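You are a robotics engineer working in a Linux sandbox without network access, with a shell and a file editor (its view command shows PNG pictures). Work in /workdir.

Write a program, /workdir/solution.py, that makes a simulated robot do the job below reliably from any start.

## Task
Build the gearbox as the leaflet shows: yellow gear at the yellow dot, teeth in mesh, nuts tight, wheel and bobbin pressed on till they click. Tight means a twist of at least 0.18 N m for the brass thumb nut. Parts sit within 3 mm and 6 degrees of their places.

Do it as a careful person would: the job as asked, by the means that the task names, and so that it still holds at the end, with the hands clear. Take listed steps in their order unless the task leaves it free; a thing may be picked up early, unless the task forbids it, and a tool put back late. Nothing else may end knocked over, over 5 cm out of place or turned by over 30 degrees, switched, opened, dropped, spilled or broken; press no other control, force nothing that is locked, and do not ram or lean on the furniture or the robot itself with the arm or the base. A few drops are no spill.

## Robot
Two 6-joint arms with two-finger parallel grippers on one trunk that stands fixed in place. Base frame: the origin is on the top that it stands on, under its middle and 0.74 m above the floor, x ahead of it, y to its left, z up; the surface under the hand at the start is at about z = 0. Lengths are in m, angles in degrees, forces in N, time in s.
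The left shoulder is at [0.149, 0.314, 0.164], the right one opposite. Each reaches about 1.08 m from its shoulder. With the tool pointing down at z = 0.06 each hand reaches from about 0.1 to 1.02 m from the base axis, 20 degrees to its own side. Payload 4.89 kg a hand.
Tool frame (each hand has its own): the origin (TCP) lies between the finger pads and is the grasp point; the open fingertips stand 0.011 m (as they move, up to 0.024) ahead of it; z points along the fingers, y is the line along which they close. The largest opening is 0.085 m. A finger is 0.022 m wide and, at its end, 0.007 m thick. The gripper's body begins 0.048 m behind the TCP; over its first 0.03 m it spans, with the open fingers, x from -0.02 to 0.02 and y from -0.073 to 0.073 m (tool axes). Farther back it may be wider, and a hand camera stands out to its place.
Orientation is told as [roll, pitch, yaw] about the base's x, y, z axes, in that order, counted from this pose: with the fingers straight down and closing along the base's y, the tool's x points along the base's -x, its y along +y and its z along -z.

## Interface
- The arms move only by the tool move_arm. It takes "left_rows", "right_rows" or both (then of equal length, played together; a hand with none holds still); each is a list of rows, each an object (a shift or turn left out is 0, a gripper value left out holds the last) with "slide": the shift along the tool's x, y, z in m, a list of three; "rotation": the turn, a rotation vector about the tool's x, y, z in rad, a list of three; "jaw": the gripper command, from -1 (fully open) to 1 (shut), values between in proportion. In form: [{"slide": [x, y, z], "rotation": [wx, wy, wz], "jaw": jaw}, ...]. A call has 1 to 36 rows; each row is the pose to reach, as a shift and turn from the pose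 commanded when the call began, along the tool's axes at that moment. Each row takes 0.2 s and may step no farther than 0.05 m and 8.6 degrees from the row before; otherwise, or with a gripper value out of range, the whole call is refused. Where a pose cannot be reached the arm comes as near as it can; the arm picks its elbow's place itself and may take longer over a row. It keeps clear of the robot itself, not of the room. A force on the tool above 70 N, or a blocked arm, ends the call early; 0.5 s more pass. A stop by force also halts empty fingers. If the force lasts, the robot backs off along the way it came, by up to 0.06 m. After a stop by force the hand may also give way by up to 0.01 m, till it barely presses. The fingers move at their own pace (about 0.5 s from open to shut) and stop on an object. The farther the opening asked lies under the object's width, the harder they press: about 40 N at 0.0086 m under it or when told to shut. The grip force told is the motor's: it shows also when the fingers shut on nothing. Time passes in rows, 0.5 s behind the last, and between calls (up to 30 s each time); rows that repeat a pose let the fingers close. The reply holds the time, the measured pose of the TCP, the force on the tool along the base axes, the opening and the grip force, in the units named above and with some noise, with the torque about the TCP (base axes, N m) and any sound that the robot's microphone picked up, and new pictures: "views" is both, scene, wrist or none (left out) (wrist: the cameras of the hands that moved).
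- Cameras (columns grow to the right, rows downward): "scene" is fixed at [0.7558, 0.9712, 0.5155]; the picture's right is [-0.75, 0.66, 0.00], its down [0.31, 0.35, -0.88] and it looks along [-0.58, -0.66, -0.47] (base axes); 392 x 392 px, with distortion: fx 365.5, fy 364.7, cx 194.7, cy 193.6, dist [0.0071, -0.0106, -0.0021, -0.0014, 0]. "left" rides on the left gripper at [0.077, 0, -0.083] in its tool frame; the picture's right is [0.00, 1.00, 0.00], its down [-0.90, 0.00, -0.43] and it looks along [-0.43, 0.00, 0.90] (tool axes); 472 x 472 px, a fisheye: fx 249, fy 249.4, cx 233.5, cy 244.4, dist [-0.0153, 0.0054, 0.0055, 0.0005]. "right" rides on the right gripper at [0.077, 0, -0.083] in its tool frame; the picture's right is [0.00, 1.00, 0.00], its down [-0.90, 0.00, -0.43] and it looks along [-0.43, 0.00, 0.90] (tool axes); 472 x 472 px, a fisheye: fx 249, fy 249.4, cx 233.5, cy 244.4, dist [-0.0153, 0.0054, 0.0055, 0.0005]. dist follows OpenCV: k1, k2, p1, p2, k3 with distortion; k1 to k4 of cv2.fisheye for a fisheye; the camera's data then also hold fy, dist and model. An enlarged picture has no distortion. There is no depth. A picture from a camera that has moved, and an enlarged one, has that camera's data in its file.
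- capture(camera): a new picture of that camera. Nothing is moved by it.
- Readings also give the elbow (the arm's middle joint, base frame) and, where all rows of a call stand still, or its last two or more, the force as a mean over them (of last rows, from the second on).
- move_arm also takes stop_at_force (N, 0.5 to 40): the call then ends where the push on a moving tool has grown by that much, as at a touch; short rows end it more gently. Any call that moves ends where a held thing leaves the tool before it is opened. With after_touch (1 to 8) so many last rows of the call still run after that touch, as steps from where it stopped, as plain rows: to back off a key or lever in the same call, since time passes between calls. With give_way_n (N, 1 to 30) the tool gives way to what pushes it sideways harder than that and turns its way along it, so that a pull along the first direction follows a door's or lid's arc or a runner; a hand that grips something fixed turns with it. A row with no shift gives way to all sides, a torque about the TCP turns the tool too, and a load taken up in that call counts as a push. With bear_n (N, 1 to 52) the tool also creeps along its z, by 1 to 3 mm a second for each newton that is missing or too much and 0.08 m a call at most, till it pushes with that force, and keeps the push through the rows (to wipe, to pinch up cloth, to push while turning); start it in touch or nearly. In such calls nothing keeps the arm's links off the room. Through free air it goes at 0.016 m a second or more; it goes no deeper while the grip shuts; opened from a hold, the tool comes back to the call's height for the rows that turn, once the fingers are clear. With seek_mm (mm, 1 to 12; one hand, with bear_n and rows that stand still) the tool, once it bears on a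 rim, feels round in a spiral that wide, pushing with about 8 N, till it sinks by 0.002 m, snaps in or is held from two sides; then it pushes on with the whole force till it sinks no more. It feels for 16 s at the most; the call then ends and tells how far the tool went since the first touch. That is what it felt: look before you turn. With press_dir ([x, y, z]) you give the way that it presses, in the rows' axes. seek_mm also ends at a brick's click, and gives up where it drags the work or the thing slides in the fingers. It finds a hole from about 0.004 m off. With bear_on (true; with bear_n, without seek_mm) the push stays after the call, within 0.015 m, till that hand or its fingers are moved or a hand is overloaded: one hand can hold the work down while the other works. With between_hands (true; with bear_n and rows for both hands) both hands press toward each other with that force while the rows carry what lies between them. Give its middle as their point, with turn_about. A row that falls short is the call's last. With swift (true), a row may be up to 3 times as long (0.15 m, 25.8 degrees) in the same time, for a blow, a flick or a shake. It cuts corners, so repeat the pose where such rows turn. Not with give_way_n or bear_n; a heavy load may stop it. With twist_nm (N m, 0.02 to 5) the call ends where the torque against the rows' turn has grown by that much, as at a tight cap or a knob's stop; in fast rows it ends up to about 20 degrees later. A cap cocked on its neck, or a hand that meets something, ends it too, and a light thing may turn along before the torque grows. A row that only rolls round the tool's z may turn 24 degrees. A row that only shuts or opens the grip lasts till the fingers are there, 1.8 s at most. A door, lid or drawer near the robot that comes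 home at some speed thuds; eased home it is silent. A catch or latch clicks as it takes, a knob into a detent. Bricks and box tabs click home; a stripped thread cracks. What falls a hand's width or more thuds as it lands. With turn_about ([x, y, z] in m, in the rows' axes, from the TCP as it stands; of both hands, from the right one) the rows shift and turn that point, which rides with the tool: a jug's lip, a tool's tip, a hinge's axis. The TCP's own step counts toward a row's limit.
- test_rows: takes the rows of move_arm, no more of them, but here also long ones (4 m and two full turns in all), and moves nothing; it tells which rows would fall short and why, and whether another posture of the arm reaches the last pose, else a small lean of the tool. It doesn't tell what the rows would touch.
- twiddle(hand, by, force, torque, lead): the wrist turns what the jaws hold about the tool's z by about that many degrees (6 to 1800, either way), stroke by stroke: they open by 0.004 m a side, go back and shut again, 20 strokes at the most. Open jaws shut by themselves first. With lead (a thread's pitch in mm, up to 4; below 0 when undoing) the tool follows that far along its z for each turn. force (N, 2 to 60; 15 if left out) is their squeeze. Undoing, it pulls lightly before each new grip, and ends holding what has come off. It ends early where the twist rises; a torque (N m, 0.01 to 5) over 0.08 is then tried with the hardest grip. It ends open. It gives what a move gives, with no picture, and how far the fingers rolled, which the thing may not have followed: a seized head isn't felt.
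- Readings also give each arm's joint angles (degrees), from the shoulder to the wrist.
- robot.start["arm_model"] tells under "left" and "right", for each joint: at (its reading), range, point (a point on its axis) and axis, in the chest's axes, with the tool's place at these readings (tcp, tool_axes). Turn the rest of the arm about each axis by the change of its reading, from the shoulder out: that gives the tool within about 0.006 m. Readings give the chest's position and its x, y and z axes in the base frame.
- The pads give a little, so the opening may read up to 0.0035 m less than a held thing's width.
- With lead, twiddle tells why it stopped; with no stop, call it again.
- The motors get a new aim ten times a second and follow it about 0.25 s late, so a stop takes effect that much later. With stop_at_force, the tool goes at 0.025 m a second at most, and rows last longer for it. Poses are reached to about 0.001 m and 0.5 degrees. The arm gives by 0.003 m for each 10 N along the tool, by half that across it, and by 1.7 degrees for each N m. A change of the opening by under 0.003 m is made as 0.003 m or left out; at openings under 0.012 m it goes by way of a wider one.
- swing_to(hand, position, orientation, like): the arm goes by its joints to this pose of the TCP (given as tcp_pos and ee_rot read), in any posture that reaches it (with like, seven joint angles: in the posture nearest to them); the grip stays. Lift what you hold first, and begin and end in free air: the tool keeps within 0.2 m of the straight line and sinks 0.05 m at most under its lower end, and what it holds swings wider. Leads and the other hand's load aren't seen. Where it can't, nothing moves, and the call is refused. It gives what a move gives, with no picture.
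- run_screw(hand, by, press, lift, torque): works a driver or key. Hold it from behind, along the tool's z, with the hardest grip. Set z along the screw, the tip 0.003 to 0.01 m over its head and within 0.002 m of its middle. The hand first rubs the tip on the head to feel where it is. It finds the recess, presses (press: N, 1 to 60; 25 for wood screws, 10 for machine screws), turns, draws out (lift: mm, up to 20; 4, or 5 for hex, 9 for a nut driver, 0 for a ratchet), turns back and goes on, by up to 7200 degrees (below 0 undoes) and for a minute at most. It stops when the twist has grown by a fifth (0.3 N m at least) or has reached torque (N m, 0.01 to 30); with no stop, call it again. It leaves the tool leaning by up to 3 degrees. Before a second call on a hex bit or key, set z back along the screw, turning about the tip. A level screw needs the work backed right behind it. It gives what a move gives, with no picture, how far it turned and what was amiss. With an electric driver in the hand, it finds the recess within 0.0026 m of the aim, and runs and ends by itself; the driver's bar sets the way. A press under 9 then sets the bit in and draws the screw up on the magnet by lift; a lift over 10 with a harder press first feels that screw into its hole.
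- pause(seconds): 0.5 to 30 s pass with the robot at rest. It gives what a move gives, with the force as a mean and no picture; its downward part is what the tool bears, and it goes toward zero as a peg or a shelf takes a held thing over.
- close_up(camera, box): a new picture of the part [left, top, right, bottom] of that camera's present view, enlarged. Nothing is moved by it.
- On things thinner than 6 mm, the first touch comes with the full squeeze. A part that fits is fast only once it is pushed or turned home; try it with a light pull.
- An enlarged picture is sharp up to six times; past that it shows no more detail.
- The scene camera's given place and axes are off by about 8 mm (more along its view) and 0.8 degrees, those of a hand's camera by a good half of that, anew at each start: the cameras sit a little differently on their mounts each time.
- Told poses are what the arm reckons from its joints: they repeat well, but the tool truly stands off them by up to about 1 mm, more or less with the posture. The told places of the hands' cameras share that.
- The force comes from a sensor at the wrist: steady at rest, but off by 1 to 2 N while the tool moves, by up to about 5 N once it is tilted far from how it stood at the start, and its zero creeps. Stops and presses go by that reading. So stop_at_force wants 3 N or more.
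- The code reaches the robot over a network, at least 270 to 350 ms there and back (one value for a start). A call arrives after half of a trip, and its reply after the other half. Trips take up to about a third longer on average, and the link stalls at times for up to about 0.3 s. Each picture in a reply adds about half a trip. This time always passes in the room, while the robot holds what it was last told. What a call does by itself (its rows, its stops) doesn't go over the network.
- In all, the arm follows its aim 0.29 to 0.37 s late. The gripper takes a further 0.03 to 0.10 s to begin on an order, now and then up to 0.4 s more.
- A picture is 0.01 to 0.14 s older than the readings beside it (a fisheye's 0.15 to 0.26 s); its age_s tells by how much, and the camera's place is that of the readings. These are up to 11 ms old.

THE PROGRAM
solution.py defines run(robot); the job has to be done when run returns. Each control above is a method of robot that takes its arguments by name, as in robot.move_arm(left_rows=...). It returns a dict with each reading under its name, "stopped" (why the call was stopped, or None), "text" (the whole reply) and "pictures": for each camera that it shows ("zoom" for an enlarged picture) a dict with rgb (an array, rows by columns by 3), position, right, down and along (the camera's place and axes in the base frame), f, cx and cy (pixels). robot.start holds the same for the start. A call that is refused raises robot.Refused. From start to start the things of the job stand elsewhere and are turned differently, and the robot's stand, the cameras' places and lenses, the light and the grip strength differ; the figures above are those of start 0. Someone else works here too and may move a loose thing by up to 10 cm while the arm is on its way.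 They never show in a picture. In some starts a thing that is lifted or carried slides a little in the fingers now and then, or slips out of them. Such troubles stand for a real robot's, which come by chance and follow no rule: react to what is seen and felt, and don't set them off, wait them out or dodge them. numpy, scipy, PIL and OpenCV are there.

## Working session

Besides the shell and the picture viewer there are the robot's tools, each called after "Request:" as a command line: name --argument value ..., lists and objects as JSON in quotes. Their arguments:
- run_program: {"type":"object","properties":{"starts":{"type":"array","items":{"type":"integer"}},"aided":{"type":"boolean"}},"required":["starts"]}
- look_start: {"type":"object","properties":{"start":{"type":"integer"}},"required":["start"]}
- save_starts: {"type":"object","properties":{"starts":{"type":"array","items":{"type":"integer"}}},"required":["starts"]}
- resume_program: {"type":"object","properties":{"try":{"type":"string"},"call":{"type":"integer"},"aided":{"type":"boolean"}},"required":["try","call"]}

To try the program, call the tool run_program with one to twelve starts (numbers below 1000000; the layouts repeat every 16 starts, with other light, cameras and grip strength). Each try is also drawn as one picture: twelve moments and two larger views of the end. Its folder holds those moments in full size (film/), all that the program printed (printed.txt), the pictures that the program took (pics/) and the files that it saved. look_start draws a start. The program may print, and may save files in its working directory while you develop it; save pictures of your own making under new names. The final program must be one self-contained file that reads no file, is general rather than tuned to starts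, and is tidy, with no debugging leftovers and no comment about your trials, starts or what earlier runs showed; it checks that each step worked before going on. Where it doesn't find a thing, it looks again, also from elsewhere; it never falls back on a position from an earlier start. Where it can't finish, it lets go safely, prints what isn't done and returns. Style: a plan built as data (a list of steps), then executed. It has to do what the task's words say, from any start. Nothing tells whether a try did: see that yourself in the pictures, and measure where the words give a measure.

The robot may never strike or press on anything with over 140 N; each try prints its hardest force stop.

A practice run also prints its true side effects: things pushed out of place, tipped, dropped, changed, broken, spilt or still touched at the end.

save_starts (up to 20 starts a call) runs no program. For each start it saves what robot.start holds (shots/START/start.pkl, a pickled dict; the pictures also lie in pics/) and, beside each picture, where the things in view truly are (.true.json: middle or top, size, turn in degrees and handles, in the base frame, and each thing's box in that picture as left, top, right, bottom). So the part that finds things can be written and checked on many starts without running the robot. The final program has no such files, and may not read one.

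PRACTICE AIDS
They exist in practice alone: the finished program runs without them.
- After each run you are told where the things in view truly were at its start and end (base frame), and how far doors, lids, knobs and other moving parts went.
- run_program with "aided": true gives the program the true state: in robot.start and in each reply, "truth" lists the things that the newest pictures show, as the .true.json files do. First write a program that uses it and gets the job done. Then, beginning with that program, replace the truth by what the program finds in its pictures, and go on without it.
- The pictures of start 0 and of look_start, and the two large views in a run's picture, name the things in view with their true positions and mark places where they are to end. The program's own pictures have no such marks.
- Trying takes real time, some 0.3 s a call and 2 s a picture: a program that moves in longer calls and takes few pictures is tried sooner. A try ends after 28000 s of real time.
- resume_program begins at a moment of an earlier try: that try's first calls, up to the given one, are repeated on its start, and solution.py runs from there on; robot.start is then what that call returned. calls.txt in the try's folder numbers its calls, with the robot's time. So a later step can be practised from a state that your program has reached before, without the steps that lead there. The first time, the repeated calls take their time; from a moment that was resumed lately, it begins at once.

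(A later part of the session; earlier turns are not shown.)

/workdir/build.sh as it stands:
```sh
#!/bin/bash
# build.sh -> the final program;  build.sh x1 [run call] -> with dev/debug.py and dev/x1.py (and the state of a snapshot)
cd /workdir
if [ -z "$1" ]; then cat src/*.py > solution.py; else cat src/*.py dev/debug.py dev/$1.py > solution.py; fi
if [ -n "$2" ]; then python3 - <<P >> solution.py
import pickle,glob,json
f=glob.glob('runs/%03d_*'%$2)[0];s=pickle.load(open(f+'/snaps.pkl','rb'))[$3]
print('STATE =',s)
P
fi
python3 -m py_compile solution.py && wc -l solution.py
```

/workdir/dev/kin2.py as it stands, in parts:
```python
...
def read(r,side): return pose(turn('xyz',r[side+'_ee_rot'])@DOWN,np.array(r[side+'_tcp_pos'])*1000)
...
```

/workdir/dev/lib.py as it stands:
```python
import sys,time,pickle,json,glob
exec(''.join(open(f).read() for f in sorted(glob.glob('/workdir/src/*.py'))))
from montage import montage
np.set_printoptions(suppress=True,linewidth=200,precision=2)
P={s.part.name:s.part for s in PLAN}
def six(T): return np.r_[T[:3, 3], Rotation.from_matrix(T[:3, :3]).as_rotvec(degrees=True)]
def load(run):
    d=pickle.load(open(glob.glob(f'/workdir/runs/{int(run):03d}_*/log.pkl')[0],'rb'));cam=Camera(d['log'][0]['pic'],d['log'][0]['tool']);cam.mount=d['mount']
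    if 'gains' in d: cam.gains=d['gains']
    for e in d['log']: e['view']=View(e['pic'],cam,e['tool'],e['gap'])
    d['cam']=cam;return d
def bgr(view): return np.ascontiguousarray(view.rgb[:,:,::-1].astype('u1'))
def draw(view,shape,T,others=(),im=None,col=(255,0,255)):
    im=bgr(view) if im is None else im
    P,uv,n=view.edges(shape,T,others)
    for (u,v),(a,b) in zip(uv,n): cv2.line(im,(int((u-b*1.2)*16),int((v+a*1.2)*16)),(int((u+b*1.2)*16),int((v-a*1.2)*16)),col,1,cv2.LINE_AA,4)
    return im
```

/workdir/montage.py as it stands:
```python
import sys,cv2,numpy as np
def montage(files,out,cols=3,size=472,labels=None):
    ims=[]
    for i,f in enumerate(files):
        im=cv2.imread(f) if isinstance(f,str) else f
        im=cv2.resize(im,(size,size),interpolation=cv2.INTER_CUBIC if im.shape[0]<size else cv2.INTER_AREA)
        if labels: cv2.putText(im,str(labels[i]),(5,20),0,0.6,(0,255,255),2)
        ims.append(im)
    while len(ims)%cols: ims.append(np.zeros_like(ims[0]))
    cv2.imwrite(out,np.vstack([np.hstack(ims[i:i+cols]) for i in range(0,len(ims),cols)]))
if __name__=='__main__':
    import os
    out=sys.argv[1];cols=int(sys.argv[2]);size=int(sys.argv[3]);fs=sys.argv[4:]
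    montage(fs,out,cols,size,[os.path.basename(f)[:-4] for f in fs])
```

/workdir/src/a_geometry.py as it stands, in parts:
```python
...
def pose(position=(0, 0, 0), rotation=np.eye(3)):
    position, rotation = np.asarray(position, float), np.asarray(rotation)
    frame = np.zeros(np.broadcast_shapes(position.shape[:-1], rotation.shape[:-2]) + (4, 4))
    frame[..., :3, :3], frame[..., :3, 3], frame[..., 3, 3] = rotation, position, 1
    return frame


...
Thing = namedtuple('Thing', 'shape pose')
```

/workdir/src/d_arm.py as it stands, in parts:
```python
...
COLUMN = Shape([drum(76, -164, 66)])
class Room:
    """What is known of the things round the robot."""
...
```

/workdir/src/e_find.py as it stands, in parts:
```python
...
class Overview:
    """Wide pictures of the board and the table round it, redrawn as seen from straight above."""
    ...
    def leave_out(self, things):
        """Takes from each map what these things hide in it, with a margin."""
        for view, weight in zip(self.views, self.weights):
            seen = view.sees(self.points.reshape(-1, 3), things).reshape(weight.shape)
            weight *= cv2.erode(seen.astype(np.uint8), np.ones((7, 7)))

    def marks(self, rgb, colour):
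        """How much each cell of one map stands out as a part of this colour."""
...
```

```bash
cd /workdir && cat src/g_job.py
```

```text
# ------------------------------------------------------------------------------------- the job

class Job:
    HOVER = 12  # how far over its mouth a held part is measured
    CLEAR = 122  # a height above all of the gearbox
    TRIES = 8

    def __init__(self, robot):
        self.room = Room()
        self.arms = [Arm(robot, side, self.room) for side in ('left', 'right')]
        self.last_seen = None
        self.done = []

    # Finding things

    def find_kit(self):
        views = [arm.first_view for arm in self.arms]
        board = find_board(views)
        for place, arm in itertools.product([(450, 350, 0), (600, 250, 0), (350, 600, 0)], self.arms):
            if board.support > 0.42:
                break
            arm.look_from(np.multiply(place, [1, arm.outward, 1]), 500)
            views.append(arm.wide_view())
            board = find_board(views)
        if board.support < 0.35:
            raise Trouble('the kit board was not found')
        self.room.board = board.pose
        self.room.base = board.pose @ pose((*BASE_ON_BOARD, PLATE_TOP))
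        self.arm, idle = sorted(self.arms, key=lambda arm: length(arm.foot - self.room.base[:3, 3]))
        idle.park()

    def measure_base(self):
        """Looks at the base from all round, which gives both its pose and that of the camera on its mount."""
        guess, others, views, fits = self.room.base, self.room.fitted_things(), [], []
        for x, yaw, pitch, distance in ((-70, 0, 0, 200), (70, 0, 0, 200), (0, 0, 25, 300), (0, 90, 0, 250),
                                        (70, 180, 0, 200), (-70, 180, 0, 200), (0, 180, 25, 220)):
            self.arm.look_from(carry(guess, (x, 0, 0)), distance, heading(guess[:3, 0]) + yaw, pitch)
            view = self.arm.close_view(carry(guess, (x / 2, 0, 0)), 150)
            fit = find_base(view, guess, others)
            if fit.support > 0.3:
                views.append(view)
                fits.append(fit)
        alike = [[k for k, other in enumerate(fits) if apart(other.pose, fit.pose)[1] < 5] for fit in fits]
        chosen = max(alike, key=len, default=[])
        if len(chosen) < 3:
            raise Trouble('the base was not found')
        base = calibrate([views[k] for k in chosen], [fits[k].pose for k in chosen], others)
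        if base.support < 0.3:
            raise Trouble('the base could not be measured')
        self.room.base = base.pose

    def follow_base(self):
        """Measures the base anew if it is no longer where it was, and tells whether that was so."""
        base, others = self.room.base, self.room.fitted_things()
        self.arm.look_from(base[:3, 3], 230, heading(base[:3, 0]) + 90)
        fit = fit_pose([self.arm.close_view(base[:3, 3], 140)], BASE, base, (2, 2, 0, 0, 0, 0.5), others)
        moved = fit.support < 0.35 or apart(fit.pose, base)[0] > 1.2
        if moved:
            self.measure_base()
        return moved

    def inspect(self, place, parts):
        """Looks closely at a place from two sides, and notes which of these parts lies there, if any, and how."""
        place = np.array([*place[:2], self.room.ground(place)])
        radius = max(part.extent for part in parts) + 20
        middle = place + min(max(part.height for part in parts) / 2, 20) * UP
        views = []
        for _ in range(2):
            self.arm.look_from(middle, max(190, 1.8 * radius), unlike=views)
            views.append(self.arm.close_view(middle, radius))
        best, found = Fit(None, 0.45), None
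        for ways in (standing_ways, lying_ways):
            for part in parts:
                fit = recognise(views, part, ways(part), place, self.room)
                if fit.support > best.support:
                    best, found = fit, Thing(part, levelled(views, part, fit, self.room))
            if best.support > 0.5 and abs(found.pose[2, 2]) > 0.9999:
                break
        found = [found] if found else []
        self.room.loose += found
        return found

    def stock(self, part):
        return [thing for thing in self.room.loose if thing.shape is part]

    def missing(self, part):
        """How many parts of a kind are still needed and not known to lie anywhere."""
        return sum(step.part is part and step not in self.room.fitted for step in PLAN) - len(self.stock(part))

    def overview(self, y, yaw):
        views = []
        for x in (-330, -165, 0, 165, 330):
            self.arm.look_from(carry(self.room.board, (x, y, 0)), 300, heading(self.room.board[:3, 0]) + yaw, 25)
            views.append(self.arm.wide_view())
        return Overview(views, self.room)

    def take_stock(self, y, yaw):
        """Looks over the table from along the line y of the board, then closely at what may be missing parts."""
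        overview = self.overview(y, yaw)
        for colour in ('teal', 'red', 'blue', 'green', 'yellow', 'steel', 'black', 'white'):
            parts = [part for part in PARTS if part.colour == colour and self.missing(part) > 0]
            places = overview.places(colour, sum(map(self.missing, parts)) + 2) if parts else []
            if AXLE in parts:
                places = list(carry(self.room.board, RACK_HOLES))[:self.missing(AXLE)] + places
            for place in places:
                wanted = [part for part in parts if self.missing(part) > 0]
                if wanted and all(length((middle_of(thing) - place)[:2]) > 14 for thing in self.room.loose):
                    overview.leave_out(self.inspect(place, wanted))

    def search(self, parts):
        """Takes stock from one side after another, till none of these parts is missing."""
        for y, yaw in ((20, 90), (-120, 0), (-40, 180)):
            if any(self.missing(part) > 0 for part in parts):
                self.take_stock(y, yaw)

    # Handling parts

    def choose_grips(self, thing):
        """The grips of a thing that the hand can take, with their costs and the poses from which they begin."""
        arm, part = self.arm, thing.shape
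        for kind in (straight_grips, slanted_grips):
            grips, costs = kind(thing)
            tools = thing.pose @ grips
            costs = costs + arm.effort(tools) / 4 + (180 - tilt_of(tools)) ** 2 / 60
            costs[~arm.posture(tools)[0]] = np.inf
            order = np.argsort(costs)[:min(np.isfinite(costs).sum(), 1500)]
            grips, costs, tools = grips[order], costs[order], tools[order]
            depth = tip_reach(part.width) - carry_each(inverse(grips), part.vertices)[..., 2].min(1)
            hovers = tools @ pose(np.outer(-depth - 18, UP))
            free = np.min([arm.clearance(tools, part.width + 5), arm.clearance(tools, opening_for(part)),
                           arm.clearance((tools + hovers) / 2, opening_for(part)),
                           arm.clearance(hovers, opening_for(part)) - 4], 0)
            costs = np.where(free > 0.8, costs + 30 / np.maximum(free, 0.8) + arm.effort(hovers) / 4, np.inf)
            if costs.min(initial=np.inf) < (250 if kind is straight_grips else np.inf):
                return grips, costs, hovers
        raise Trouble(f'the {part.name} lies where the hand cannot take it')

    def pick(self, thing):
        arm, part = self.arm, thing.shape
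        self.last_seen = middle_of(thing)
        try:
            grips, costs, hovers = self.choose_grips(thing)
            choice = arm.travel(hovers, costs, opening_for(part))
        finally:
            self.room.forget(thing)
        view, others = arm.close_view(middle_of(thing), part.extent + 12), self.room.things()
        rough = search_poses([view], part, [thing.pose], level_shifts(12, 1), 1.5, others)[0].pose
        fit = fit_pose([view], part, rough, (1, 1, 0, 0, 0, 0), others, pose(middle_of(thing)))
        if fit.support < 0.35 or apart(fit.pose, thing.pose)[0] > 3.5:
            raise Trouble(f'the {part.name} is no longer where it was seen')
        goal = fit.pose @ grips[choice]
        arm.feel(goal, 6)
        if apart(arm.tool, goal)[0] > 2.5:
            arm.shunned.append(hovers[choice])
            arm.move(hovers[choice])
            raise Trouble(f'the fingers met something on their way to the {part.name}')
        arm.set_gap(0)
        if not arm.fits(part):
            raise Trouble(f'the fingers did not close on the {part.name}')
        arm.load = Thing(part, inverse(arm.tool) @ fit.pose)
        arm.weigh()
        arm.move(raised(arm.aim, 20), 10)

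    def spare_places(self, part):
        """Bare spots on the table beside the board, where a part can be taken with the straight grip."""
        spots = carry(self.room.board, grid(np.arange(-400, 401, 40), np.arange(-200, 41, 40)).reshape(-1, 3))
        spots = spots[self.room.clearance(spots[:, None] + 200 * UP, 0) > 100]
        probes = (spots[:, None] + 8 * UP + np.r_[[0 * UP], (part.extent + 30) * compass(np.arange(0, 360, 20))])
        spots = spots[self.room.clearance(probes, 0) > 7]
        grips = straight_grips(Thing(part, pose()))[0]
        reached = self.arm.clearance(combined(pose(spots), grips), opening_for(part), laden=False) > 0.8
        return spots[reached.reshape(len(spots), -1).mean(1) > 0.4]

    def set_down(self):
        """Puts the held part on a bare spot, as near to upright as the grip allows, and looks how it lies."""
        arm, part = self.arm, self.arm.load.shape
        costs, falls = (column[0] for column in ways_down(part, arm.load.pose[None]))
        ways = [way for way in np.argsort(costs)[:4] if np.isfinite(costs[way])]
        spots = self.spare_places(part)
        if not ways or not len(spots):
            raise Trouble(f'the {part.name} cannot be put down')
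        choices = list(itertools.product(range(len(spots)), range(0, 360, 30), ways))
        spot, yaw, way = np.array(choices).T
        turns = facings(np.arange(0, 360, 30), PITCHES).reshape(12, -1, 4, 4)[yaw // 30, way] @ arm.load.pose
        turns[:, :3, 3] = 0
        goals = resting(part, turns, spots[spot] + np.outer(falls[way], UP)) @ inverse(arm.load.pose)
        hovers = raised(goals, 25)
        free = np.minimum(arm.clearance(goals, opening_for(part), laden=False), arm.clearance(hovers) - 14)
        away = length(spots - self.room.base[:3, 3])[spot]
        choice = arm.travel(hovers, np.where(free > 0.3, 4 * costs[way] + arm.effort(hovers) + away / 2, np.inf))
        self.measure_load()
        lowest = carry(arm.held.pose, part.vertices)[:, 2].min() - 0.4
        fall = falls[way[choice]]
        arm.feel(raised(arm.aim, spots[0, 2] - lowest + (fall or -2)), 4)
        self.last_seen = middle_of(arm.held)
        arm.load = None
        arm.set_gap(opening_for(part))
        arm.move(raised(backed(arm.aim, part.height), 12), 12)
        self.inspect(self.last_seen, [part])

    def measure_load(self):
        """Finds how the part sits in the fingers, in which it may have slid or swung."""
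        arm, (part, held) = self.arm, self.arm.held
        views, others = [arm.close_view(middle_of(arm.held), part.extent + 15)], self.room.things()
        axes, spin = arm.tool[:3, :3], 2 if part.period else 0
        pivot = pose(carry(held, (part.tips + 4) * UP), axes)
        rough = search_poses(views, part, [held], level_shifts(3, 0.5) @ axes.T, 1, others)[0].pose
        fit = fit_pose(views, part, rough, (1.5, 1, 0.3, 0.4, 1, spin), others, pivot, (1.2, 0.8, 0.6))
        if fit.support < 0.5 or abs(dot(fit.pose[:3, 3] - held[:3, 3], axes[:, 0])) > 1.4:
            swings = pivot @ spun(np.arange(-42, 43, 3), 'y') @ inverse(pivot) @ held
            slides = grid(np.arange(-10, 11), np.arange(-5, 18)).reshape(-1, 3)[:, [0, 2, 1]] @ axes.T
            fits = [fit_pose(views, part, rough.pose, (2, 1, 4, 0.4, 4, spin), others, pivot)
                    for rough in search_poses(views, part, swings, slides, 1.5, others)[:4]]
            fit = max([fit] + fits, key=lambda fit: fit.support)
        if fit.support > 0.3:
            arm.load = Thing(part, inverse(arm.tool) @ fit.pose)
        return fit.support > 0.3

    # Fitting parts

    def place_of(self, step, height, spin=0):
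        return self.room.base @ pose((step.x, 0, height)) @ spun(spin)

    def on_gearbox(self, frame):
        return inverse(self.room.base) @ frame

    def approaches(self, step):
        """The spins with which the held part can be fitted, the tool's poses above its place, and their costs.
        Gears go on with a tooth toward +x, so that they mesh."""
        arm, part = self.arm, step.part
        across = heading(inverse(arm.load.pose)[:3, 1])
        spins = np.arange(0, 360, part.period) if part.period else np.arange(0, 360, 15) - across
        tools = self.place_of(step, step.mouth + self.HOVER, spins) @ inverse(arm.load.pose)
        seated = raised(tools, step.rest - step.mouth - self.HOVER)
        costs = arm.effort(tools) + 400 * np.abs(self.on_gearbox(tools)[:, 0, 1])
        free = np.minimum(arm.clearance(seated, opening_for(part), laden=False), arm.clearance(tools))
        return spins, tools, np.where((free > 0.5) & (180 - tilt_of(arm.load.pose) < part.slant + 3), costs, np.inf)

    def bring(self, step):
        """Fetches the part, grips it anew till it can be fitted, and lines it up over its place."""
        arm, part = self.arm, step.part
        for _ in range(6):
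            if not arm.load:
                self.search([part])
                if not self.stock(part):
                    raise Trouble(f'no {part.name} is to be seen')
                self.pick(min(self.stock(part), key=lambda thing: length(middle_of(thing) - arm.tool[:3, 3])))
            spins, tools, costs = self.approaches(step)
            if costs.min() < np.inf:
                choice = arm.travel(tools, costs)
                self.last_seen = middle_of(arm.held)
                if self.measure_load() and self.approaches(step)[2].min() < np.inf:
                    goal = self.place_of(step, step.mouth + 3, spins[choice]) @ inverse(arm.load.pose)
                    arm.move(goal, 8)
                    return
            self.set_down()
        raise Trouble(f'no good grip on the {part.name} was found')

    def sight(self, step, views):
        """The best fit of the step's part anywhere on the axis of its place."""
        part, others = step.part, self.room.things(step)
        heights = np.outer(np.arange(-3, step.mouth + 4 - step.seat), UP)
        spins = np.eye(4)[None] if part is BAR else spins_of(part, 1.5)
        rough = search_poses(views, part, self.place_of(step, step.seat) @ spins, heights, 1.5, others)[0].pose
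        fit = fit_pose(views, part, rough, (0.4, 0.4, 2, 0.3, 0.3, 2 if part.period else 0), others)
        return Fit(fit.pose, fit.support * ramp(colour_share(views, part, fit.pose), 0.05, 0.3))

    def lower(self, step):
        """Lets the held part slide down to its rest, and eases it on where it catches."""
        arm, part, sought = self.arm, step.part, False
        for _ in range(5):
            if not arm.feel(raised(arm.aim, step.rest - 6 - self.on_gearbox(arm.held.pose)[2, 3]), 8):
                raise Trouble(f'the {part.name} came to no rest')
            height = self.on_gearbox(arm.held.pose)[2, 3]
            if not step.seat - 1.5 < height < step.rest + 1.5:
                fit = self.sight(step, [arm.close_view(middle_of(arm.held), part.extent + 20)])
                height = self.on_gearbox(fit.pose)[2, 3] if fit.support > 0.45 else height
            if step.seat - 1.5 < height < step.rest + 1.5:
                return
            if part in (RED, YELLOW) and step.rest < height < step.rest + 15:
                axis = pose(arm.held.pose[:3, 3])
                arm.move(raised(arm.aim, 2))
                arm.move(axis @ spun(0.3 * part.period) @ inverse(axis) @ arm.aim)
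            elif sought or height < step.rest or not arm.seek():
                break
            else:
                sought = True
        raise Trouble(f'the {part.name} does not go on')

    def release(self, step):
        arm = self.arm
        arm.load = None
        arm.set_gap(opening_for(step.part))
        arm.rise(self.CLEAR)

    def review(self, step):
        """Looks at the step's place, notes what is there, and gives the part's height; None if it is not there."""
        arm, part = self.arm, step.part
        middle = carry(self.place_of(step, step.rest), part.middle)
        self.room.loose = [thing for thing in self.room.loose
                           if thing.shape is not part or length((middle_of(thing) - middle)[:2]) > 8]
        self.room.fitted[step] = pose((step.x, 0, step.rest))
        views = []
        for _ in range(3):
            if views or length((arm.tool[:3, 3] - middle)[:2]) > 20:
                arm.look_from(middle, max(190, 2 * part.extent), unlike=views)
            views.append(arm.close_view(middle, part.extent + 25))
            fit = self.sight(step, views[-2:])
            height = self.on_gearbox(fit.pose)[2, 3]
            if fit.support > 0.4 and step.seat - 2 < height < step.rest + 2:
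                spin = heading(self.on_gearbox(fit.pose)[:3, 0])
                self.room.fitted[step] = self.on_gearbox(self.place_of(step, max(height, step.seat), spin))
                return height
        del self.room.fitted[step]
        if fit.support > 0.45:
            self.room.loose.append(Thing(part, fit.pose))
        return None

    def on_axis(self, step, height):
        """The tool, turned as it is now, pointing down at a height on the axis of the step's place."""
        return self.place_of(step, height) @ facings(heading(-self.on_gearbox(self.arm.tool)[:3, 0]))[0]

    def straight_over(self, step, height, gap):
        """Brings the fingertips, pointing down, to a height on the axis of the step's place."""
        arm = self.arm
        arm.rise(self.CLEAR)
        arm.set_gap(gap)
        tools = self.place_of(step, height + tip_reach(gap)) @ facings(np.arange(0, 360, 15))
        arm.travel(tools, np.where(arm.clearance(tools) > 0.5, arm.effort(tools), np.inf))

    def tighten(self, step):
        """Runs the nut down its stud and makes sure that it stands the twist asked for."""
        arm = self.arm
        self.straight_over(step, step.rest + NUT.height + 10, opening_for(NUT))
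        for _ in range(6):
            arm.move(self.on_axis(step, step.seat + 6 + tip_reach(NUT.width)), 8)
            reply = arm.call('twiddle', hand=arm.side, by=1260, force=15, torque=1.6 * TIGHT, lead=1.0)
            arm.aim = arm.tool
            if reply['stopped'] and self.stands_twist():
                break
        else:
            raise Trouble('the nut does not get tight')
        arm.rise(self.CLEAR)
        height = self.review(step)
        if height is None or height > step.seat + 2.5:
            raise Trouble('the nut is not down on the bar')

    def stands_twist(self):
        """Whether the nut between the fingers stays put under more than the twist asked for."""
        arm = self.arm
        arm.set_gap(0)
        start = arm.tool
        held = arm.fits(NUT) and arm.play(arm.aim @ spun(np.arange(0.5, 12, 0.5)), twist_nm=1.3 * TIGHT)['stopped']
        turned = apart(arm.tool, start)[1]
        arm.set_gap(opening_for(NUT))
        return bool(held) and turned < 8

    def press_home(self, step):
        """Presses on the part's top with the shut fingers, harder each time, till it clicks."""
        arm = self.arm
        if not arm.clicks:
            self.straight_over(step, step.rest + step.part.height + 10, 0)
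            for force in (16, 28, 40):
                if not arm.clicks:
                    arm.feel(self.on_axis(step, step.seat + step.part.height + 6), force, 1.5)
            if not arm.clicks:
                arm.play(np.array([arm.aim] * 10), bear_n=50)
            arm.rise(self.CLEAR)
            arm.set_gap(opening_for(step.part))
        if not arm.clicks:
            raise Trouble(f'the {step.part.name} did not click')
        if self.review(step) is None:
            raise Trouble(f'the {step.part.name} is not in its place')

    # Carrying out the plan

    def recover(self, step, regrip):
        """Gets the hand clear after trouble, and finds out what has become of the step's part."""
        arm = self.arm
        arm.aim = arm.tool
        if not arm.load:
            arm.set_gap(max(arm.gap + 10, 40))
        arm.rise(self.CLEAR)
        if arm.load and regrip:
            self.set_down()
        if arm.load:
            return
        off_place = length((np.array([self.last_seen, arm.tool[:3, 3]]) - self.place_of(step, 0)[:3, 3])[:, :2])
        if off_place.min() < 30:
            self.review(step)
            if step not in self.room.fitted and self.follow_base():
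                self.review(step)
        if self.missing(step.part) > 0:
            self.inspect(self.last_seen, [step.part])

    def carry_out(self, step):
        self.arm.clicks, self.last_seen = 0, self.place_of(step, 0)[:3, 3]
        for attempt in range(self.TRIES):
            try:
                if attempt:
                    self.recover(step, regrip=attempt % 2 == 0)
                if step not in self.room.fitted:
                    if self.arm.clicks and step.finish == 'press_home':
                        raise Trouble(f'the {step.part.name} clicked but is not seen in its place')
                    self.bring(step)
                    self.lower(step)
                    self.release(step)
                    if self.review(step) is None:
                        raise Trouble(f'the {step.part.name} is not in its place')
                if step.finish:
                    getattr(self, step.finish)(step)
                self.done.append(step)
                return
            except Trouble as trouble:
                print(f'{step.label}: {trouble}')
        raise Trouble(f'gave up after {self.TRIES} tries')

    def prepare(self):
        self.find_kit()
        guess = self.room.base
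        self.measure_base()
        end_for_end = spun(180 * (apart(self.room.base, guess)[1] > 90))
        self.room.board = self.room.base @ end_for_end @ pose(-np.array([*BASE_ON_BOARD, PLATE_TOP]))
        self.search(PARTS)

    def leave(self):
        """Lets go of whatever is held, without dropping it, and takes the hand away."""
        arm = self.arm
        for action in (self.set_down, self.let_go):
            if arm.load:
                with contextlib.suppress(Trouble):
                    arm.rise(self.CLEAR)
                    action()
        with contextlib.suppress(Trouble):
            if not arm.load:
                arm.set_gap(arm.gap + 13)
            arm.rise(self.CLEAR)
            arm.park()

    def let_go(self):
        self.arm.feel(raised(self.arm.aim, -self.arm.aim[2, 3]), 5)
        self.arm.load = None


def run(robot):
    job = Job(robot)
    try:
        job.prepare()
        for step in PLAN:
            job.carry_out(step)
    except Trouble as trouble:
        print(f'Stopped: {trouble}')
    finally:
        job.leave()
    undone = [step.label for step in PLAN if step not in job.done]
    print('Not done: ' + ', '.join(undone) if undone else 'The gearbox is built.')
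```

```bash
cd /workdir && cat dev/debug.py dev/v.py dev/fake.py dev/t8.py dev/t9.py; ls dev; ls runs/017_start13 runs/017_start13/pics | head -80
```

```text
# ===== development only =====
import pickle, time, traceback, sys
np.set_printoptions(suppress=True, linewidth=200, precision=1)
LOG = []; CALLS = [0]; TAG = ['']; SUP = []; SNAPS = {}; JOB = []; STATE = None; SHOW = [False]
def note(*a): print(f'  [{CALLS[0]}]', *a)
def wrap_(owner, name):
    def deco(f):
        old = getattr(owner, name); setattr(owner, name, lambda *a, **k: f(old, *a, **k))
    return deco
def six(T): return np.r_[T[:3, 3], Rotation.from_matrix(T[:3, :3]).as_rotvec(degrees=True)]
@wrap_(Arm, 'call')
def _(old, self, control, **a):
    CALLS[0] += 1; r = old(self, control, **a)
    for k, p in (r.get('pictures') or {}).items():
        LOG.append(dict(n=CALLS[0], pic=p, tool=self.tool, gap=self.gap, side=self.side, load=self.load and (self.load.shape.name, self.load.pose), tag=TAG[0],
                        loose=[(t.shape.name, t.pose) for t in self.room.loose], fitted={PLAN.index(s): p for s, p in self.room.fitted.items()}))
    if control == 'twiddle' or r.get('heard') or {'twist_nm', 'seek_mm'} & set(a) or (r['stopped'] and 'stop_at_force' not in a) or a.get('stop_at_force', 0) > 12:
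        note(control, {k: v for k, v in a.items() if 'rows' not in k and k not in ('hand', 'press_dir', 'lead', 'force')}, {k: r[k] for k in r if 'left' not in k and 'right' not in k and 'chest' not in k and k not in ('text', 'pictures', 'arm_model')},
             'gap', round(self.gap, 1), 'tool', carry(inverse(self.room.base), self.tool[:3, 3]) if self.room.base is not None else '')
    return r
def save(job):
    pickle.dump(dict(log=LOG, gains=job.arm.camera.gains, base=job.room.base, board=job.room.board, mount=job.arm.camera.mount, side=job.arm.side), open('log.pkl', 'wb'))
_rec = recognise
def recognise(*a):
    f = _rec(*a); SUP.append(round(float(f.support), 2)); return f
@wrap_(Job, 'inspect')
def _(old, self, place, parts):
    TAG[0] = ('inspect', place, [p.name for p in parts]); SUP.clear(); r = old(self, place, parts)
    note('inspect', np.round(place[:2]), parts[0].name, '->', *[f'{x.shape.name} {middle_of(x)} tilt {tilt_of(x.pose):.0f}' for x in r], SUP); return r
@wrap_(Job, 'overview')
def _(old, self, *a):
    TAG[0] = 'overview'; note('overview', a); return old(self, *a)
@wrap_(Job, 'measure_base')
def _(old, self):
    TAG[0] = 'base'; old(self); note('base', six(self.room.base), 'mount', six(self.arm.camera.mount))
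@wrap_(Job, 'pick')
def _(old, self, thing):
    TAG[0] = 'pick'; old(self, thing); L = self.arm.load.pose
    note(f'picked {thing.shape.name} slant {180 - tilt_of(L):.0f} tool {180 - tilt_of(self.arm.tool):.0f} middle {carry(L, thing.shape.middle)} gap {self.arm.gap:.1f}')
_fit = fit_pose
def fit_pose(*a, **k):
    f = _fit(*a, **k); FITS.append(round(f.support, 2)); return f
FITS = []
@wrap_(Job, 'measure_load')
def _(old, self):
    TAG[0] = 'load'; b = self.arm.load.pose; FITS.clear(); r = old(self); L = self.arm.load.pose
    note(f'in hand: shift {L[:3, 3] - b[:3, 3]} turn {six(L @ inverse(b))[3:]} {FITS}'); return r
@wrap_(Job, 'sight')
def _(old, self, step, views):
    f = old(self, step, views); T = self.on_gearbox(f.pose)
    note(f'sight {T[:3, 3] - [step.x, 0, step.seat]} spin {heading(T[:3, 0]):.0f} support {f.support:.2f}'); return f
@wrap_(Job, 'review')
def _(old, self, step):
    TAG[0] = ('review', PLAN.index(step)); return old(self, step)
@wrap_(Job, 'lower')
def _(old, self, step):
    TAG[0] = ('lower', PLAN.index(step)); old(self, step); note(f'lowered {self.on_gearbox(self.arm.held.pose)[:3, 3] - [step.x, 0, step.rest]}')
@wrap_(Arm, 'weigh')
def _(old, self):
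    old(self)
    if abs(self.tare - self.upward_force) > 1.5: note('weight', round(self.tare - self.upward_force, 1))
@wrap_(Job, 'set_down')
def _(old, self):
    note('set down'); old(self)
@wrap_(Job, 'carry_out')
def _(old, job, step):
    if step in job.done: return
    r = job.room; print(f'{step.label} (snap {CALLS[0]}, t {job.arm.reading["time"]:.0f})')
    SNAPS[CALLS[0]] = dict(side=job.arm.side, base=r.base.tolist(), board=r.board.tolist(), mount=job.arm.camera.mount.tolist(), gains=job.arm.camera.gains.tolist(),
        loose=[(t.shape.name, t.pose.tolist()) for t in r.loose], fitted={PLAN.index(s): p.tolist() for s, p in r.fitted.items()}, calls=CALLS[0])
    pickle.dump(SNAPS, open('snaps.pkl', 'wb')); old(job, step)
@wrap_(Job, '__init__')
def _(old, job, robot):
    JOB.append(job)
    if not STATE: return old(job, robot)
    class Stand:
        def __getattr__(s, k): return getattr(robot, k)
    t = Stand(); t.start = dict(robot.start); t.start['pictures'] = {side: robot.capture(camera=side)['pictures'][side] for side in ('left', 'right')}
    old(job, t); s = STATE; P = {x.name: x for x in PARTS}; r = job.room
    job.arm = [a for a in job.arms if a.side == s['side']][0]; r.base = np.array(s['base']); r.board = np.array(s['board'])
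    job.arm.camera.mount = np.array(s['mount']); job.arm.camera.gains = np.array(s['gains'], np.float32); CALLS[0] = s['calls'] + 2
    r.loose = [Thing(P[n], np.array(p)) for n, p in s['loose']]; r.fitted = {PLAN[i]: np.array(p) for i, p in s['fitted'].items()}
    job.done = list(r.fitted); job.prepare = lambda: None
_run = run
def run(robot):
    try: _run(robot)
    except Exception: traceback.print_exc(file=sys.stdout)
    save(JOB[0]); print('-' * 1500)
# v.py RUN CALL... : the logged pictures with what the program believed drawn in
exec(open('dev/lib.py').read())
d=load(sys.argv[1]);ims=[];lab=[]
for e in d['log']:
    if str(e['n']) in sys.argv[2:]:
        v=e['view'];T=[Thing(BASE,d['base'])]+[Thing(PLAN[i].part,d['base']@p) for i,p in e['fitted'].items()]+[Thing(P[n],p) for n,p in e['loose']]
        if e['load']:T.append(Thing(P[e['load'][0]],e['tool']@e['load'][1]))
        if isinstance(e['tag'],tuple) and e['tag'][0]=='review':
            s=PLAN[e['tag'][1]];T.append(Thing(s.part,d['base']@pose((s.x,0,s.seat))))
        im=bgr(v)
        for t in T:
            if v.sees(carry(t.pose,t.shape.points)).any(): draw(v,t.shape,t.pose,[x for x in T if x is not t],im)
        ims.append(im);lab.append(e['n'])
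montage(ims,'pics/a.png',min(len(ims),3),420,lab)
# a kinematic stand-in for the robot, to catch plain errors offline
import pickle,sys
src=open('/workdir/solution.py').read();exec(src)
class Fake:
    class Refused(Exception):pass
    def __init__(s,n):
        s.start=pickle.load(open(f'/workdir/shots/{n}/start.pkl','rb'));s.r=dict(s.start);s.r['pictures']={};s.rows=0
    def move_arm(s,**k):
        side='left' if 'left_rows' in k else 'right';rows=k[side+'_rows'];assert 1<=len(rows)<=36
        T0=pose(1000*np.array(s.r[side+'_tcp_pos']),turn('xyz',s.r[side+'_ee_rot'])@FINGERS_DOWN);P=T0
        for r in rows:
            T=T0@nudge(np.r_[np.array(r['slide'])*1000,np.degrees(r['rotation'])]);d,a=apart(P,T);assert d<50 and a<8.6,(d,a);P=T;s.rows+=1
            if 'jaw' in r:s.r[side+'_finger_gap']=.0425*(1-r['jaw'])
        s.r[side+'_tcp_pos']=list(T[:3,3]/1000);s.r[side+'_ee_rot']=list(Rotation.from_matrix(T[:3,:3]@FINGERS_DOWN).as_euler('xyz',degrees=True));s.r['stopped']=None
        return dict(s.r)
if __name__=='__main__':
  for n in (8,13):
    f=Fake(n);job=Job(f);t=time.time();job.find_kit();print(job.arm.side,f.rows,time.time()-t)
    g=job.room.base
    for yaw, pitch, distance in ((0, 0, 250), (0, 25, 330), (90, 12, 250), (180, 0, 250), (180, 25, 220)):
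        job.arm.look_from(g[:3,3],distance,heading(g[:3,0])+yaw,pitch);print(carry(inverse(g),job.arm.tool[:3,3]),job.arm.polar(job.arm.tool),f.rows,round(time.time()-t,1))
    for x in (-320, -160, 0, 160, 320):
        job.arm.look_from(carry(job.room.board, (x, -50, 0)), 290, heading(job.room.board[:3, 1]), 25);print(carry(inverse(g),job.arm.tool[:3,3]),job.arm.polar(job.arm.tool),f.rows,round(time.time()-t,1))
exec(open('dev/fake.py').read().split("if __name__")[0])
d=pickle.load(open('runs/009_start8/log.pkl','rb'));d2=pickle.load(open('runs/011_start8/log.pkl','rb'))
f=Fake(8);job=Job(f);job.arm=arm=job.arms[1];room=job.room;room.base=d2['base'];room.board=d2['board'];arm.camera.mount=d2['mount']
V=[View(e['pic'],arm.camera,e['tool'],e['gap']) for e in d['log'] if e['tag']=='overview']
t=time.time();o=Overview(V,room);print(time.time()-t,arm.camera.gains)
for c in dict.fromkeys(s.part.colour for s in PLAN):print(c,[tuple(np.round(p[:2]).astype(int).tolist()) for p in o.places(c,6)],round(time.time()-t,1))
for part,c,R in((SPACER,(289,-476,0),np.eye(3)),(NUT,(111,-214,14),np.eye(3)),(NUT,(398,-498,14),turn('x',180)),(SPACER,(400,-600,0),turn('x',90)),(NUT,(400,-600,0),turn('x',90)),(AXLE,(400,-600,0),turn('x',90)),(SPACER,(220,-430,0),np.eye(3)),(YELLOW,(400,-600,0),turn('x',100)),(RED,(400,-600,0),turn('x',122)),(BLUE,(400,-600,0),turn('x',180))):
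    th=Thing(part,resting(part,pose(rotation=R)[None],np.array(c,float))[0]);room.loose=[th];t=time.time()
    try:
        g,costs,h=job.choose_grips(th);i=costs.argmin();L=inverse(g[i]);cs,fl=ways_down(part,L[None]);w=cs[0].argmin()
        print(part.name,len(g),np.isfinite(costs).sum(),round(costs[i]),'slant',round(180-tilt_of(g[i])),'tool',round(180-tilt_of(h[i])),carry(L,part.middle),'down',PITCHES[w],cs[0,w].round(),fl[0,w].round(1),len(job.spare_places(part)),round(time.time()-t,1))
    except Trouble as e:print(e)
exec(open('dev/t8.py').read().split("t=time.time();o=")[0])
t=time.time();o=Overview(V,room);print(time.time()-t)
P={s.part.name:s.part for s in PLAN}
import json
T=json.load(open('shots/8/pics/000_scene.true.json'))['things']
L=[Thing(P[t['name']],pose([t['centre'][0]*1000,t['centre'][1]*1000,t['foot_top_z'][0]*1000],turn('z',t['yaw']))) for t in T if t['name'] in P and t['name']!='white spacer']
for c in ('teal', 'red', 'blue', 'green', 'yellow', 'steel', 'black', 'white'):
    print(c,[tuple(np.round(p[:2]).astype(int).tolist()) for p in o.places(c,6)],round(time.time()-t,1))
    o.leave_out([x for x in L if x.shape.colour==c])
bl=lambda i:cv2.GaussianBlur(i.astype('f4'),(0,0),3)
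W=sum(o.weights)+1e-3
avg=sum(m*w[...,None] for m,w in zip(o.maps,o.weights))/W[...,None]
ims=[np.clip(avg,0,255)[::-1,:,::-1].astype('u1')]
for c in('white',):
    s=sum(bl(o.marks(r,c)*w) for r,w in zip(o.maps,o.weights))/(sum(bl(w) for w in o.weights)+.2)
    ims.append(cv2.cvtColor(np.clip(s*500,0,255).astype('u1')[::-1],cv2.COLOR_GRAY2BGR))
cv2.imwrite('pics/a.png',np.hstack(ims))
base0.py
cal1.py
cal2.py
debug.py
e1.py
e2.py
e3.py
e4.py
fake.py
kin.py
kin2.py
lib.py
m13.npy
m3.py
m4.py
m5.py
m6.py
m7.py
meas.py
t1.py
t10.py
t11.py
t12.py
t13.py
t2.py
t3.py
t4.py
t5.py
t6.py
t7.py
t8.py
t9.py
v.py
x0.py
x1.py
x2.py
x3.py
x4.py
x5.py
runs/017_start13:
calls.txt
film
film.png
log.pkl
pics
printed.txt
solution.py

runs/017_start13/pics:
000_left.json
000_left.png
000_right.json
000_right.png
000_scene.json
000_scene.png
004_zoom.json
004_zoom.png
007_zoom.json
007_zoom.png
010_zoom.json
010_zoom.png
012_zoom.json
012_zoom.png
015_zoom.json
015_zoom.png
018_zoom.json
018_zoom.png
020_zoom.json
020_zoom.png
023_left.json
023_left.png
025_left.json
025_left.png
028_left.json
028_left.png
030_left.json
030_left.png
033_left.json
033_left.png
036_zoom.json
036_zoom.png
038_zoom.json
038_zoom.png
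041_zoom.json
041_zoom.png
043_zoom.json
043_zoom.png
046_zoom.json
046_zoom.png
048_zoom.json
048_zoom.png
051_zoom.json
051_zoom.png
053_zoom.json
053_zoom.png
056_zoom.json
056_zoom.png
058_zoom.json
058_zoom.png
061_zoom.json
061_zoom.png
063_zoom.json
063_zoom.png
067_zoom.json
067_zoom.png
069_zoom.json
069_zoom.png
072_zoom.json
072_zoom.png
074_zoom.json
074_zoom.png
077_zoom.json
077_zoom.png
079_zoom.json
079_zoom.png
081_zoom.json
081_zoom.png
084_zoom.json
084_zoom.png
```

```bash
cd /workdir && cat > show.sh <<'E'
#!/bin/bash
# show.sh 17 | 17_4
for r in "$@"; do n=${r%%_*}; s='*'; [[ $r == *_* ]] && s=${r##*_}; for d in /workdir/runs/$(printf %03d $n)_start$s; do echo "== $d"; grep -v '^---' $d/printed.txt | sed 's/stopped in row \([0-9]*\) ([a-z]* hand)/row \1/; s/; the commanded pose[^"'"'"']*\('"'"'s line, as far along as the tool got\)\?//; s/the force on the tool changed by as much as was asked/force/; s/  */ /g' | cut -c1-300; done; done
E
python3 - <<'E'
import re
s=open('dev/lib.py').read()
s=s.replace("""def load(run):
    d=pickle.load(open(glob.glob(f'/workdir/runs/{int(run):03d}_*/log.pkl')[0],'rb'))""","""def folder(run):
    n,_,s=str(run).partition('_');return glob.glob(f'/workdir/runs/{int(n):03d}_start{s or "*"}')[0]
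def load(run):
    d=pickle.load(open(folder(run)+'/log.pkl','rb'))""")
open('dev/lib.py','w').write(s)
s=open('build.sh').read()
s=s.replace("""f=glob.glob('runs/%03d_*'%$2)[0];""","""n,_,st='$2'.partition('_');f=glob.glob('runs/%03d_start%s'%(int(n),st or '*'))[0];""")
open('build.sh','w').write(s)
E
./show.sh 17; df -h /workdir | tail -1
```

```text
== /workdir/runs/017_start13
 [15] base [ 282.7 297.1 30.2 -0. -0. -135. ] mount [ 82.3 -2.8 -83.3 -20.3 -20.4 88.5]
 [15] overview (20, 90)
 [29] inspect [357. 221.] teal bridge bar -> teal bridge bar [357.2 223. 28.8] tilt 1 [0.73, 0.73]
 [33] inspect [111. 98.] large red gear -> large red gear [111.9 98.1 37.7] tilt 0 [0.61]
 [37] inspect [253. 88.] blue double gear -> blue double gear [258.8 82.3 27.2] tilt 0 [0.68]
 [41] inspect [169. 24.] green bobbin -> green bobbin [166.2 24.8 29.2] tilt 0 [0.73]
 [45] inspect [427. 399.] small yellow gear -> small yellow gear [427.9 399.8 43.7] tilt 0 [0.69, 0.24]
 [49] inspect [ 37. 212.] brass thumb nut -> brass thumb nut [ 37.9 212.2 8.2] tilt 180 [0.69]
 [54] inspect [380. 463.] brass thumb nut -> brass thumb nut [381.5 462.7 22.2] tilt 0 [0.69]
 [58] inspect [551. 417.] steel axle -> steel axle [551. 416.9 46.8] tilt 2 [0.67, 0.56]
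 [62] inspect [520. 386.] steel axle -> steel axle [519.2 385.7 48.2] tilt 0 [0.63]
 [66] inspect [488. 354.] steel axle -> steel axle [487.4 353.8 48.2] tilt 0 [0.64]
 [70] inspect [486. 461.] black hand wheel -> black hand wheel [487.4 460.1 23.2] tilt 0 [0.63]
 [75] inspect [ 97. 249.] white spacer -> white spacer [100.2 247.5 8.8] tilt 89 [0.25, 0.72]
 [79] inspect [456. 429.] white spacer -> [0.0, 0.0]
 [83] inspect [366. 422.] white spacer -> [0.11, 0.14]
 [87] inspect [519. 481.] white spacer -> [0.0, 0.28]
 [87] overview (-120, 0)
 [103] inspect [425. 469.] white spacer -> [0.05, 0.1]
 [107] inspect [ 35. 130.] white spacer -> [0.0, 0.3]
 [112] inspect [-98. 371.] white spacer -> [0.0, 0.0]
 [112] overview (-40, 180)
 [127] inspect [282. 209.] white spacer -> [0.06, 0.15]
Stopped: a move did not arrive (it fell short)
Not done: axle at the yellow dot, middle axle, far axle, spacer on the far axle, blue gear on the middle axle, red gear in mesh on the far axle, yellow gear in mesh at the yellow dot, spacer on the blue gear, bridge bar on the posts, nut tight at the yellow dot, far nut tight, bobbin clicked onto th
== /workdir/runs/017_start2
 [15] base [ 268.6 -282.5 29.8 0. 0. -44.9] mount [ 76.1 -3.6 -86. -20. -20.1 88.3]
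 [15] overview (20, 90)
 [29] inspect [ 345. -208.] teal bridge bar -> teal bridge bar [ 342.8 -208.1 29. ] tilt 1 [0.75, 0.75]
 [33] inspect [ 495. -515.] large red gear -> large red gear [ 498.7 -517.4 31.4] tilt 18 [0.22, 0.65]
 [37] inspect [ 480. -321.] blue double gear -> blue double gear [ 481.9 -317.3 26.8] tilt 0 [0.61]
 [41] inspect [ 542. -396.] green bobbin -> green bobbin [ 541.2 -399.4 28.8] tilt 0 [0.74]
 [46] inspect [ 166. -138.] small yellow gear -> small yellow gear [ 166.4 -137.5 43.3] tilt 0 [0.72, 0.24]
 [50] inspect [ 73. -211.] brass thumb nut -> brass thumb nut [ 73.9 -209. 12.4] tilt 63 [0.38, 0.62]
 [54] inspect [ 363. -406.] brass thumb nut -> brass thumb nut [ 363. -406.7 21.8] tilt 0 [0.69]
 [58] inspect [148. -14.] steel axle -> steel axle [148.7 -14.1 47.8] tilt 0 [0.52]
 [62] inspect [180. -46.] steel axle -> steel axle [180.3 -46.2 47.8] tilt 0 [0.82]
 [66] inspect [212. -77.] steel axle -> steel axle [212.2 -77.5 47.8] tilt 0 [0.76]
 [70] inspect [105. -82.] black hand wheel -> [0.39, 0.29]
 [74] inspect [ 318. -451.] black hand wheel -> [0.0, 0.36]
 [80] inspect [103. -1.] black hand wheel -> [0.28, 0.27]
 [85] inspect [99. 19.] white spacer -> [0.09, 0.13]
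 [90] inspect [ 59. -219.] white spacer -> [0.0, 0.16]
Stopped: there is no free way to where the hand is needed
Not done: axle at the yellow dot, middle axle, far axle, spacer on the far axle, blue gear on the middle axle, red gear in mesh on the far axle, yellow gear in mesh at the yellow dot, spacer on the blue gear, bridge bar on the posts, nut tight at the yellow dot, far nut tight, bobbin clicked onto th
== /workdir/runs/017_start4
 [15] base [ 268.1 -283.3 30.3 0. 0. -44.8] mount [ 78.9 -2.6 -79.7 -20.3 -20.1 88.6]
 [15] overview (20, 90)
 [29] inspect [ 345. -208.] teal bridge bar -> teal bridge bar [ 342.3 -208.2 28.8] tilt 1 [0.69]
 [33] inspect [ 468. -453.] large red gear -> large red gear [ 467.7 -453.1 37.8] tilt 0 [0.65]
 [37] inspect [ 485. -326.] blue double gear -> blue double gear [ 487.1 -322.9 27.3] tilt 0 [0.63]
 [41] inspect [ 542. -396.] green bobbin -> green bobbin [ 540.6 -398.5 29.3] tilt 0 [0.74]
 [46] inspect [ 166. -138.] small yellow gear -> small yellow gear [ 165.8 -138.2 43.8] tilt 0 [0.72, 0.25]
 [50] inspect [ 34. -192.] brass thumb nut -> brass thumb nut [ 36.7 -188.9 13.8] tilt 89 [0.31, 0.65]
 [54] inspect [ 355. -453.] brass thumb nut -> brass thumb nut [ 354.5 -453.5 22.3] tilt 0 [0.69]
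 [58] inspect [147. -15.] steel axle -> [0.44, 0.37]
 [62] inspect [179. -47.] steel axle -> steel axle [179.2 -46.7 48.3] tilt 0 [0.6]
 [66] inspect [211. -78.] steel axle -> steel axle [211.2 -78.3 48.3] tilt 0 [0.66]
 [70] inspect [102. -80.] steel axle -> [0.16, 0.2]
 [74] inspect [ 17. -171.] steel axle -> [0.17, 0.3]
 [78] inspect [ 298. -485.] steel axle -> [0.19, 0.26]
 [82] inspect [ 50. -216.] steel axle -> [0.08, 0.13]
 [86] inspect [ 401. -397.] steel axle -> [0.12, 0.2]
 [91] inspect [102. -80.] black hand wheel -> black hand wheel [105.3 -78.8 23.3] tilt 0 [0.72]
 [95] inspect [ 14. -171.] white spacer -> white spacer [ 17.1 -163.5 8.1] tilt 90 [0.33, 0.65]
 [99] inspect [ 49. -217.] white spacer -> [0.06, 0.2]
 [103] inspect [ 401. -397.] white spacer -> [0.0, 0.0]
 [107] inspect [ 432. -363.] white spacer -> [0.0, 0.0]
 [107] overview (-120, 0)
 [122] inspect [147. -15.] steel axle -> steel axle [147.5 -14.5 48.3] tilt 0 [0.63]
 [126] inspect [ 170. -319.] white spacer -> [0.02, 0.23]
 [130] inspect [ 6. -192.] white spacer -> [0.18, 0.26]
 [135] inspect [ 296. -487.] white spacer -> white spacer [ 296.6 -486.3 6.3] tilt 0 [0.84]
axle at the yellow dot (snap 135, t 328)
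 [141] picked steel axle slant 0 tool 0 middle [ 0.2 -0.1 31.9] gap 9.9
 [143] in hand: shift [-0.3 -0.1 0.1] turn [ 0.9 -0.3 -0. ] [0.61]
 [145] lowered [-0.3 0.1 -0.2]
 [148] sight [-0. 0. -1.5] spin -0 support 0.76
middle axle (snap 148, t 354)
 [154] picked steel axle slant 0 tool 0 middle [ 0.3 0.3 32.5] gap 9.9
 [156] in hand: shift [-0.6 -0.3 0.1] turn [ 0.7 -0.3 -0. ] [0.72]
 [158] lowered [ 0.3 -0.1 -0.3]
 [161] sight [ 0.2 0.3 -1.2] spin -0 support 0.79
far axle (snap 161, t 378)
 [167] picked steel axle slant 0 tool 0 middle [-0.3 -0. 32.4] gap 9.9
 [169] in hand: shift [-0.5 0. 0.1] turn [ 0.6 -0.2 0. ] [0.7]
 [171] lowered [ 0. -0.3 -0.4]
 [174] sight [ 0.1 -0.3 -1. ] spin -0 support 0.79
spacer on the far axle (snap 174, t 404)
 [180] picked white spacer slant 10 tool 10 middle [-5.7 -0.7 21.1] gap 17.6
 [182] in hand: shift [0.1 0.7 0.2] turn [ 0. -0.8 -0. ] [0.68]
 [184] lowered [ 0.5 0.2 -0.3]
 [187] sight [0.3 0.2 1.5] spin 0 support 0.94
blue gear on the middle axle (snap 187, t 433)
 [193] picked blue double gear slant 0 tool 0 middle [-0.4 -0.2 21.9] gap 33.6
 [195] in hand: shift [-0. 0.2 -0.2] turn [ 0. -1. 0.1] [0.55]
 [197] lowered [0.5 0.5 0.2]
 [200] sight [0.1 0.1 1.3] spin -0 support 0.58
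red gear in mesh on the far axle (snap 200, t 459)
 [206] picked large red gear slant 0 tool 0 middle [-0.1 -0.5 26.1] gap 17.9
 [208] in hand: shift [ 0. 0.6 -0.3] turn [-0.1 -0.8 0.1] [0.58]
 [210] lowered [-0.1 0.4 0.6]
 [213] sight [-0.4 0.3 1.2] spin -0 support 0.61
yellow gear in mesh at the yellow dot (snap 213, t 485)
 [219] picked small yellow gear slant 0 tool 0 middle [ 0.1 0. 29.2] gap 17.3
 [221] in hand: shift [-0.4 -0.2 -0.1] turn [ 0.3 -0.8 0.1] [0.62]
 [223] lowered [0.4 0. 0.3]
 [226] sight [-0.5 -0.2 0.3] spin 0 support 0.70
spacer on the blue gear (snap 226, t 511)
spacer on the blue gear: the white spacer lies where the hand cannot take it
 [231] inspect [ 17. -164.] white spacer -> white spacer [ 17.2 -163.9 9.5] tilt 89 [0.33, 0.71]
spacer on the blue gear: the white spacer lies where the hand cannot take it
 [237] inspect [ 17. -164.] white spacer -> white spacer [ 17.4 -163.9 9.3] tilt 88 [0.35, 0.76]
spacer on the blue gear: the white spacer lies where the hand cannot take it
 [243] inspect [ 17. -164.] white spacer -> white spacer [ 17.6 -164.1 10. ] tilt 88 [0.34, 0.77]
spacer on the blue gear: the white spacer lies where the hand cannot take it
 [249] inspect [ 18. -164.] white spacer -> white spacer [ 17.4 -164. 9.3] tilt 89 [0.33, 0.75]
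spacer on the blue gear: the white spacer lies where the hand cannot take it
 [255] inspect [ 17. -164.] white spacer -> white spacer [ 17.3 -163.9 9.2] tilt 89 [0.35, 0.75]
spacer on the blue gear: the white spacer lies where the hand cannot take it
 [261] inspect [ 17. -164.] white spacer -> white spacer [ 17.4 -164.2 9.8] tilt 88 [0.35, 0.75]
spacer on the blue gear: the white spacer lies where the hand cannot take it
 [267] inspect [ 17. -164.] white spacer -> white spacer [ 17.2 -163.8 9.1] tilt 89 [0.34, 0.75]
spacer on the blue gear: the white spacer lies where the hand cannot take it
Stopped: gave up after 8 tries
Not done: spacer on the blue gear, bridge bar on the posts, nut tight at the yellow dot, far nut tight, bobbin clicked onto the red gear, hand wheel clicked onto the yellow gear
/dev/vda        252G  2.1G   80G   3% /
```

```bash
cd /workdir && cat > dev/t14.py <<'E'
exec(open('dev/lib.py').read())
def room_of(d,loose=()):
    r=Room();r.board=d['board'];r.base=d['base']
    for y in (420,-420): r.fixed.append(Thing(COLUMN,pose((60,y,164))))
    r.loose=[Thing(P[n],p) for n,p in loose];return r
def overviews(d):
    es=[e for e in d['log'] if e['tag']=='overview'];return [es[i:i+5] for i in range(0,len(es),5)]
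if __name__=='__main__':
  rows=[]
  for run in ('17_13','17_2','17_4'):
    d=load(run);es=overviews(d)[0]
    last=[e for e in d['log'] if e['tag']!='overview' and not e['fitted']][-1]
    room=room_of(d);d['cam'].gains[:]=1
    o=Overview([e['view'] for e in es],room);print(d['cam'].gains)
    o.leave_out([Thing(P[n],p) for n,p in last['loose'] if 'spacer' not in n])
    bl=lambda i:cv2.GaussianBlur(i.astype('f4'),(0,0),3)
    W=sum(o.weights)+1e-3
    best=np.argmax(o.weights,0)
    avg=np.take_along_axis(np.array(o.maps),best[None,...,None],0)[0]*(W>0.01)[...,None]
    s=sum(bl(o.marks(r,'white')*w) for r,w in zip(o.maps,o.weights))/(sum(bl(w) for w in o.weights)+.2)
    rows.append(np.hstack([np.clip(avg,0,255)[::-1,:,::-1].astype('u1'),cv2.cvtColor(np.clip(s*500,0,255).astype('u1')[::-1],cv2.COLOR_GRAY2BGR)]))
  cv2.imwrite('pics/a.png',np.vstack(rows))
E
rm -f pics/a.png; python3 dev/t14.py
```

```text
[1.   0.98 1.02]
[1.03 0.99 0.98]
[0.95 1.   1.05]
```

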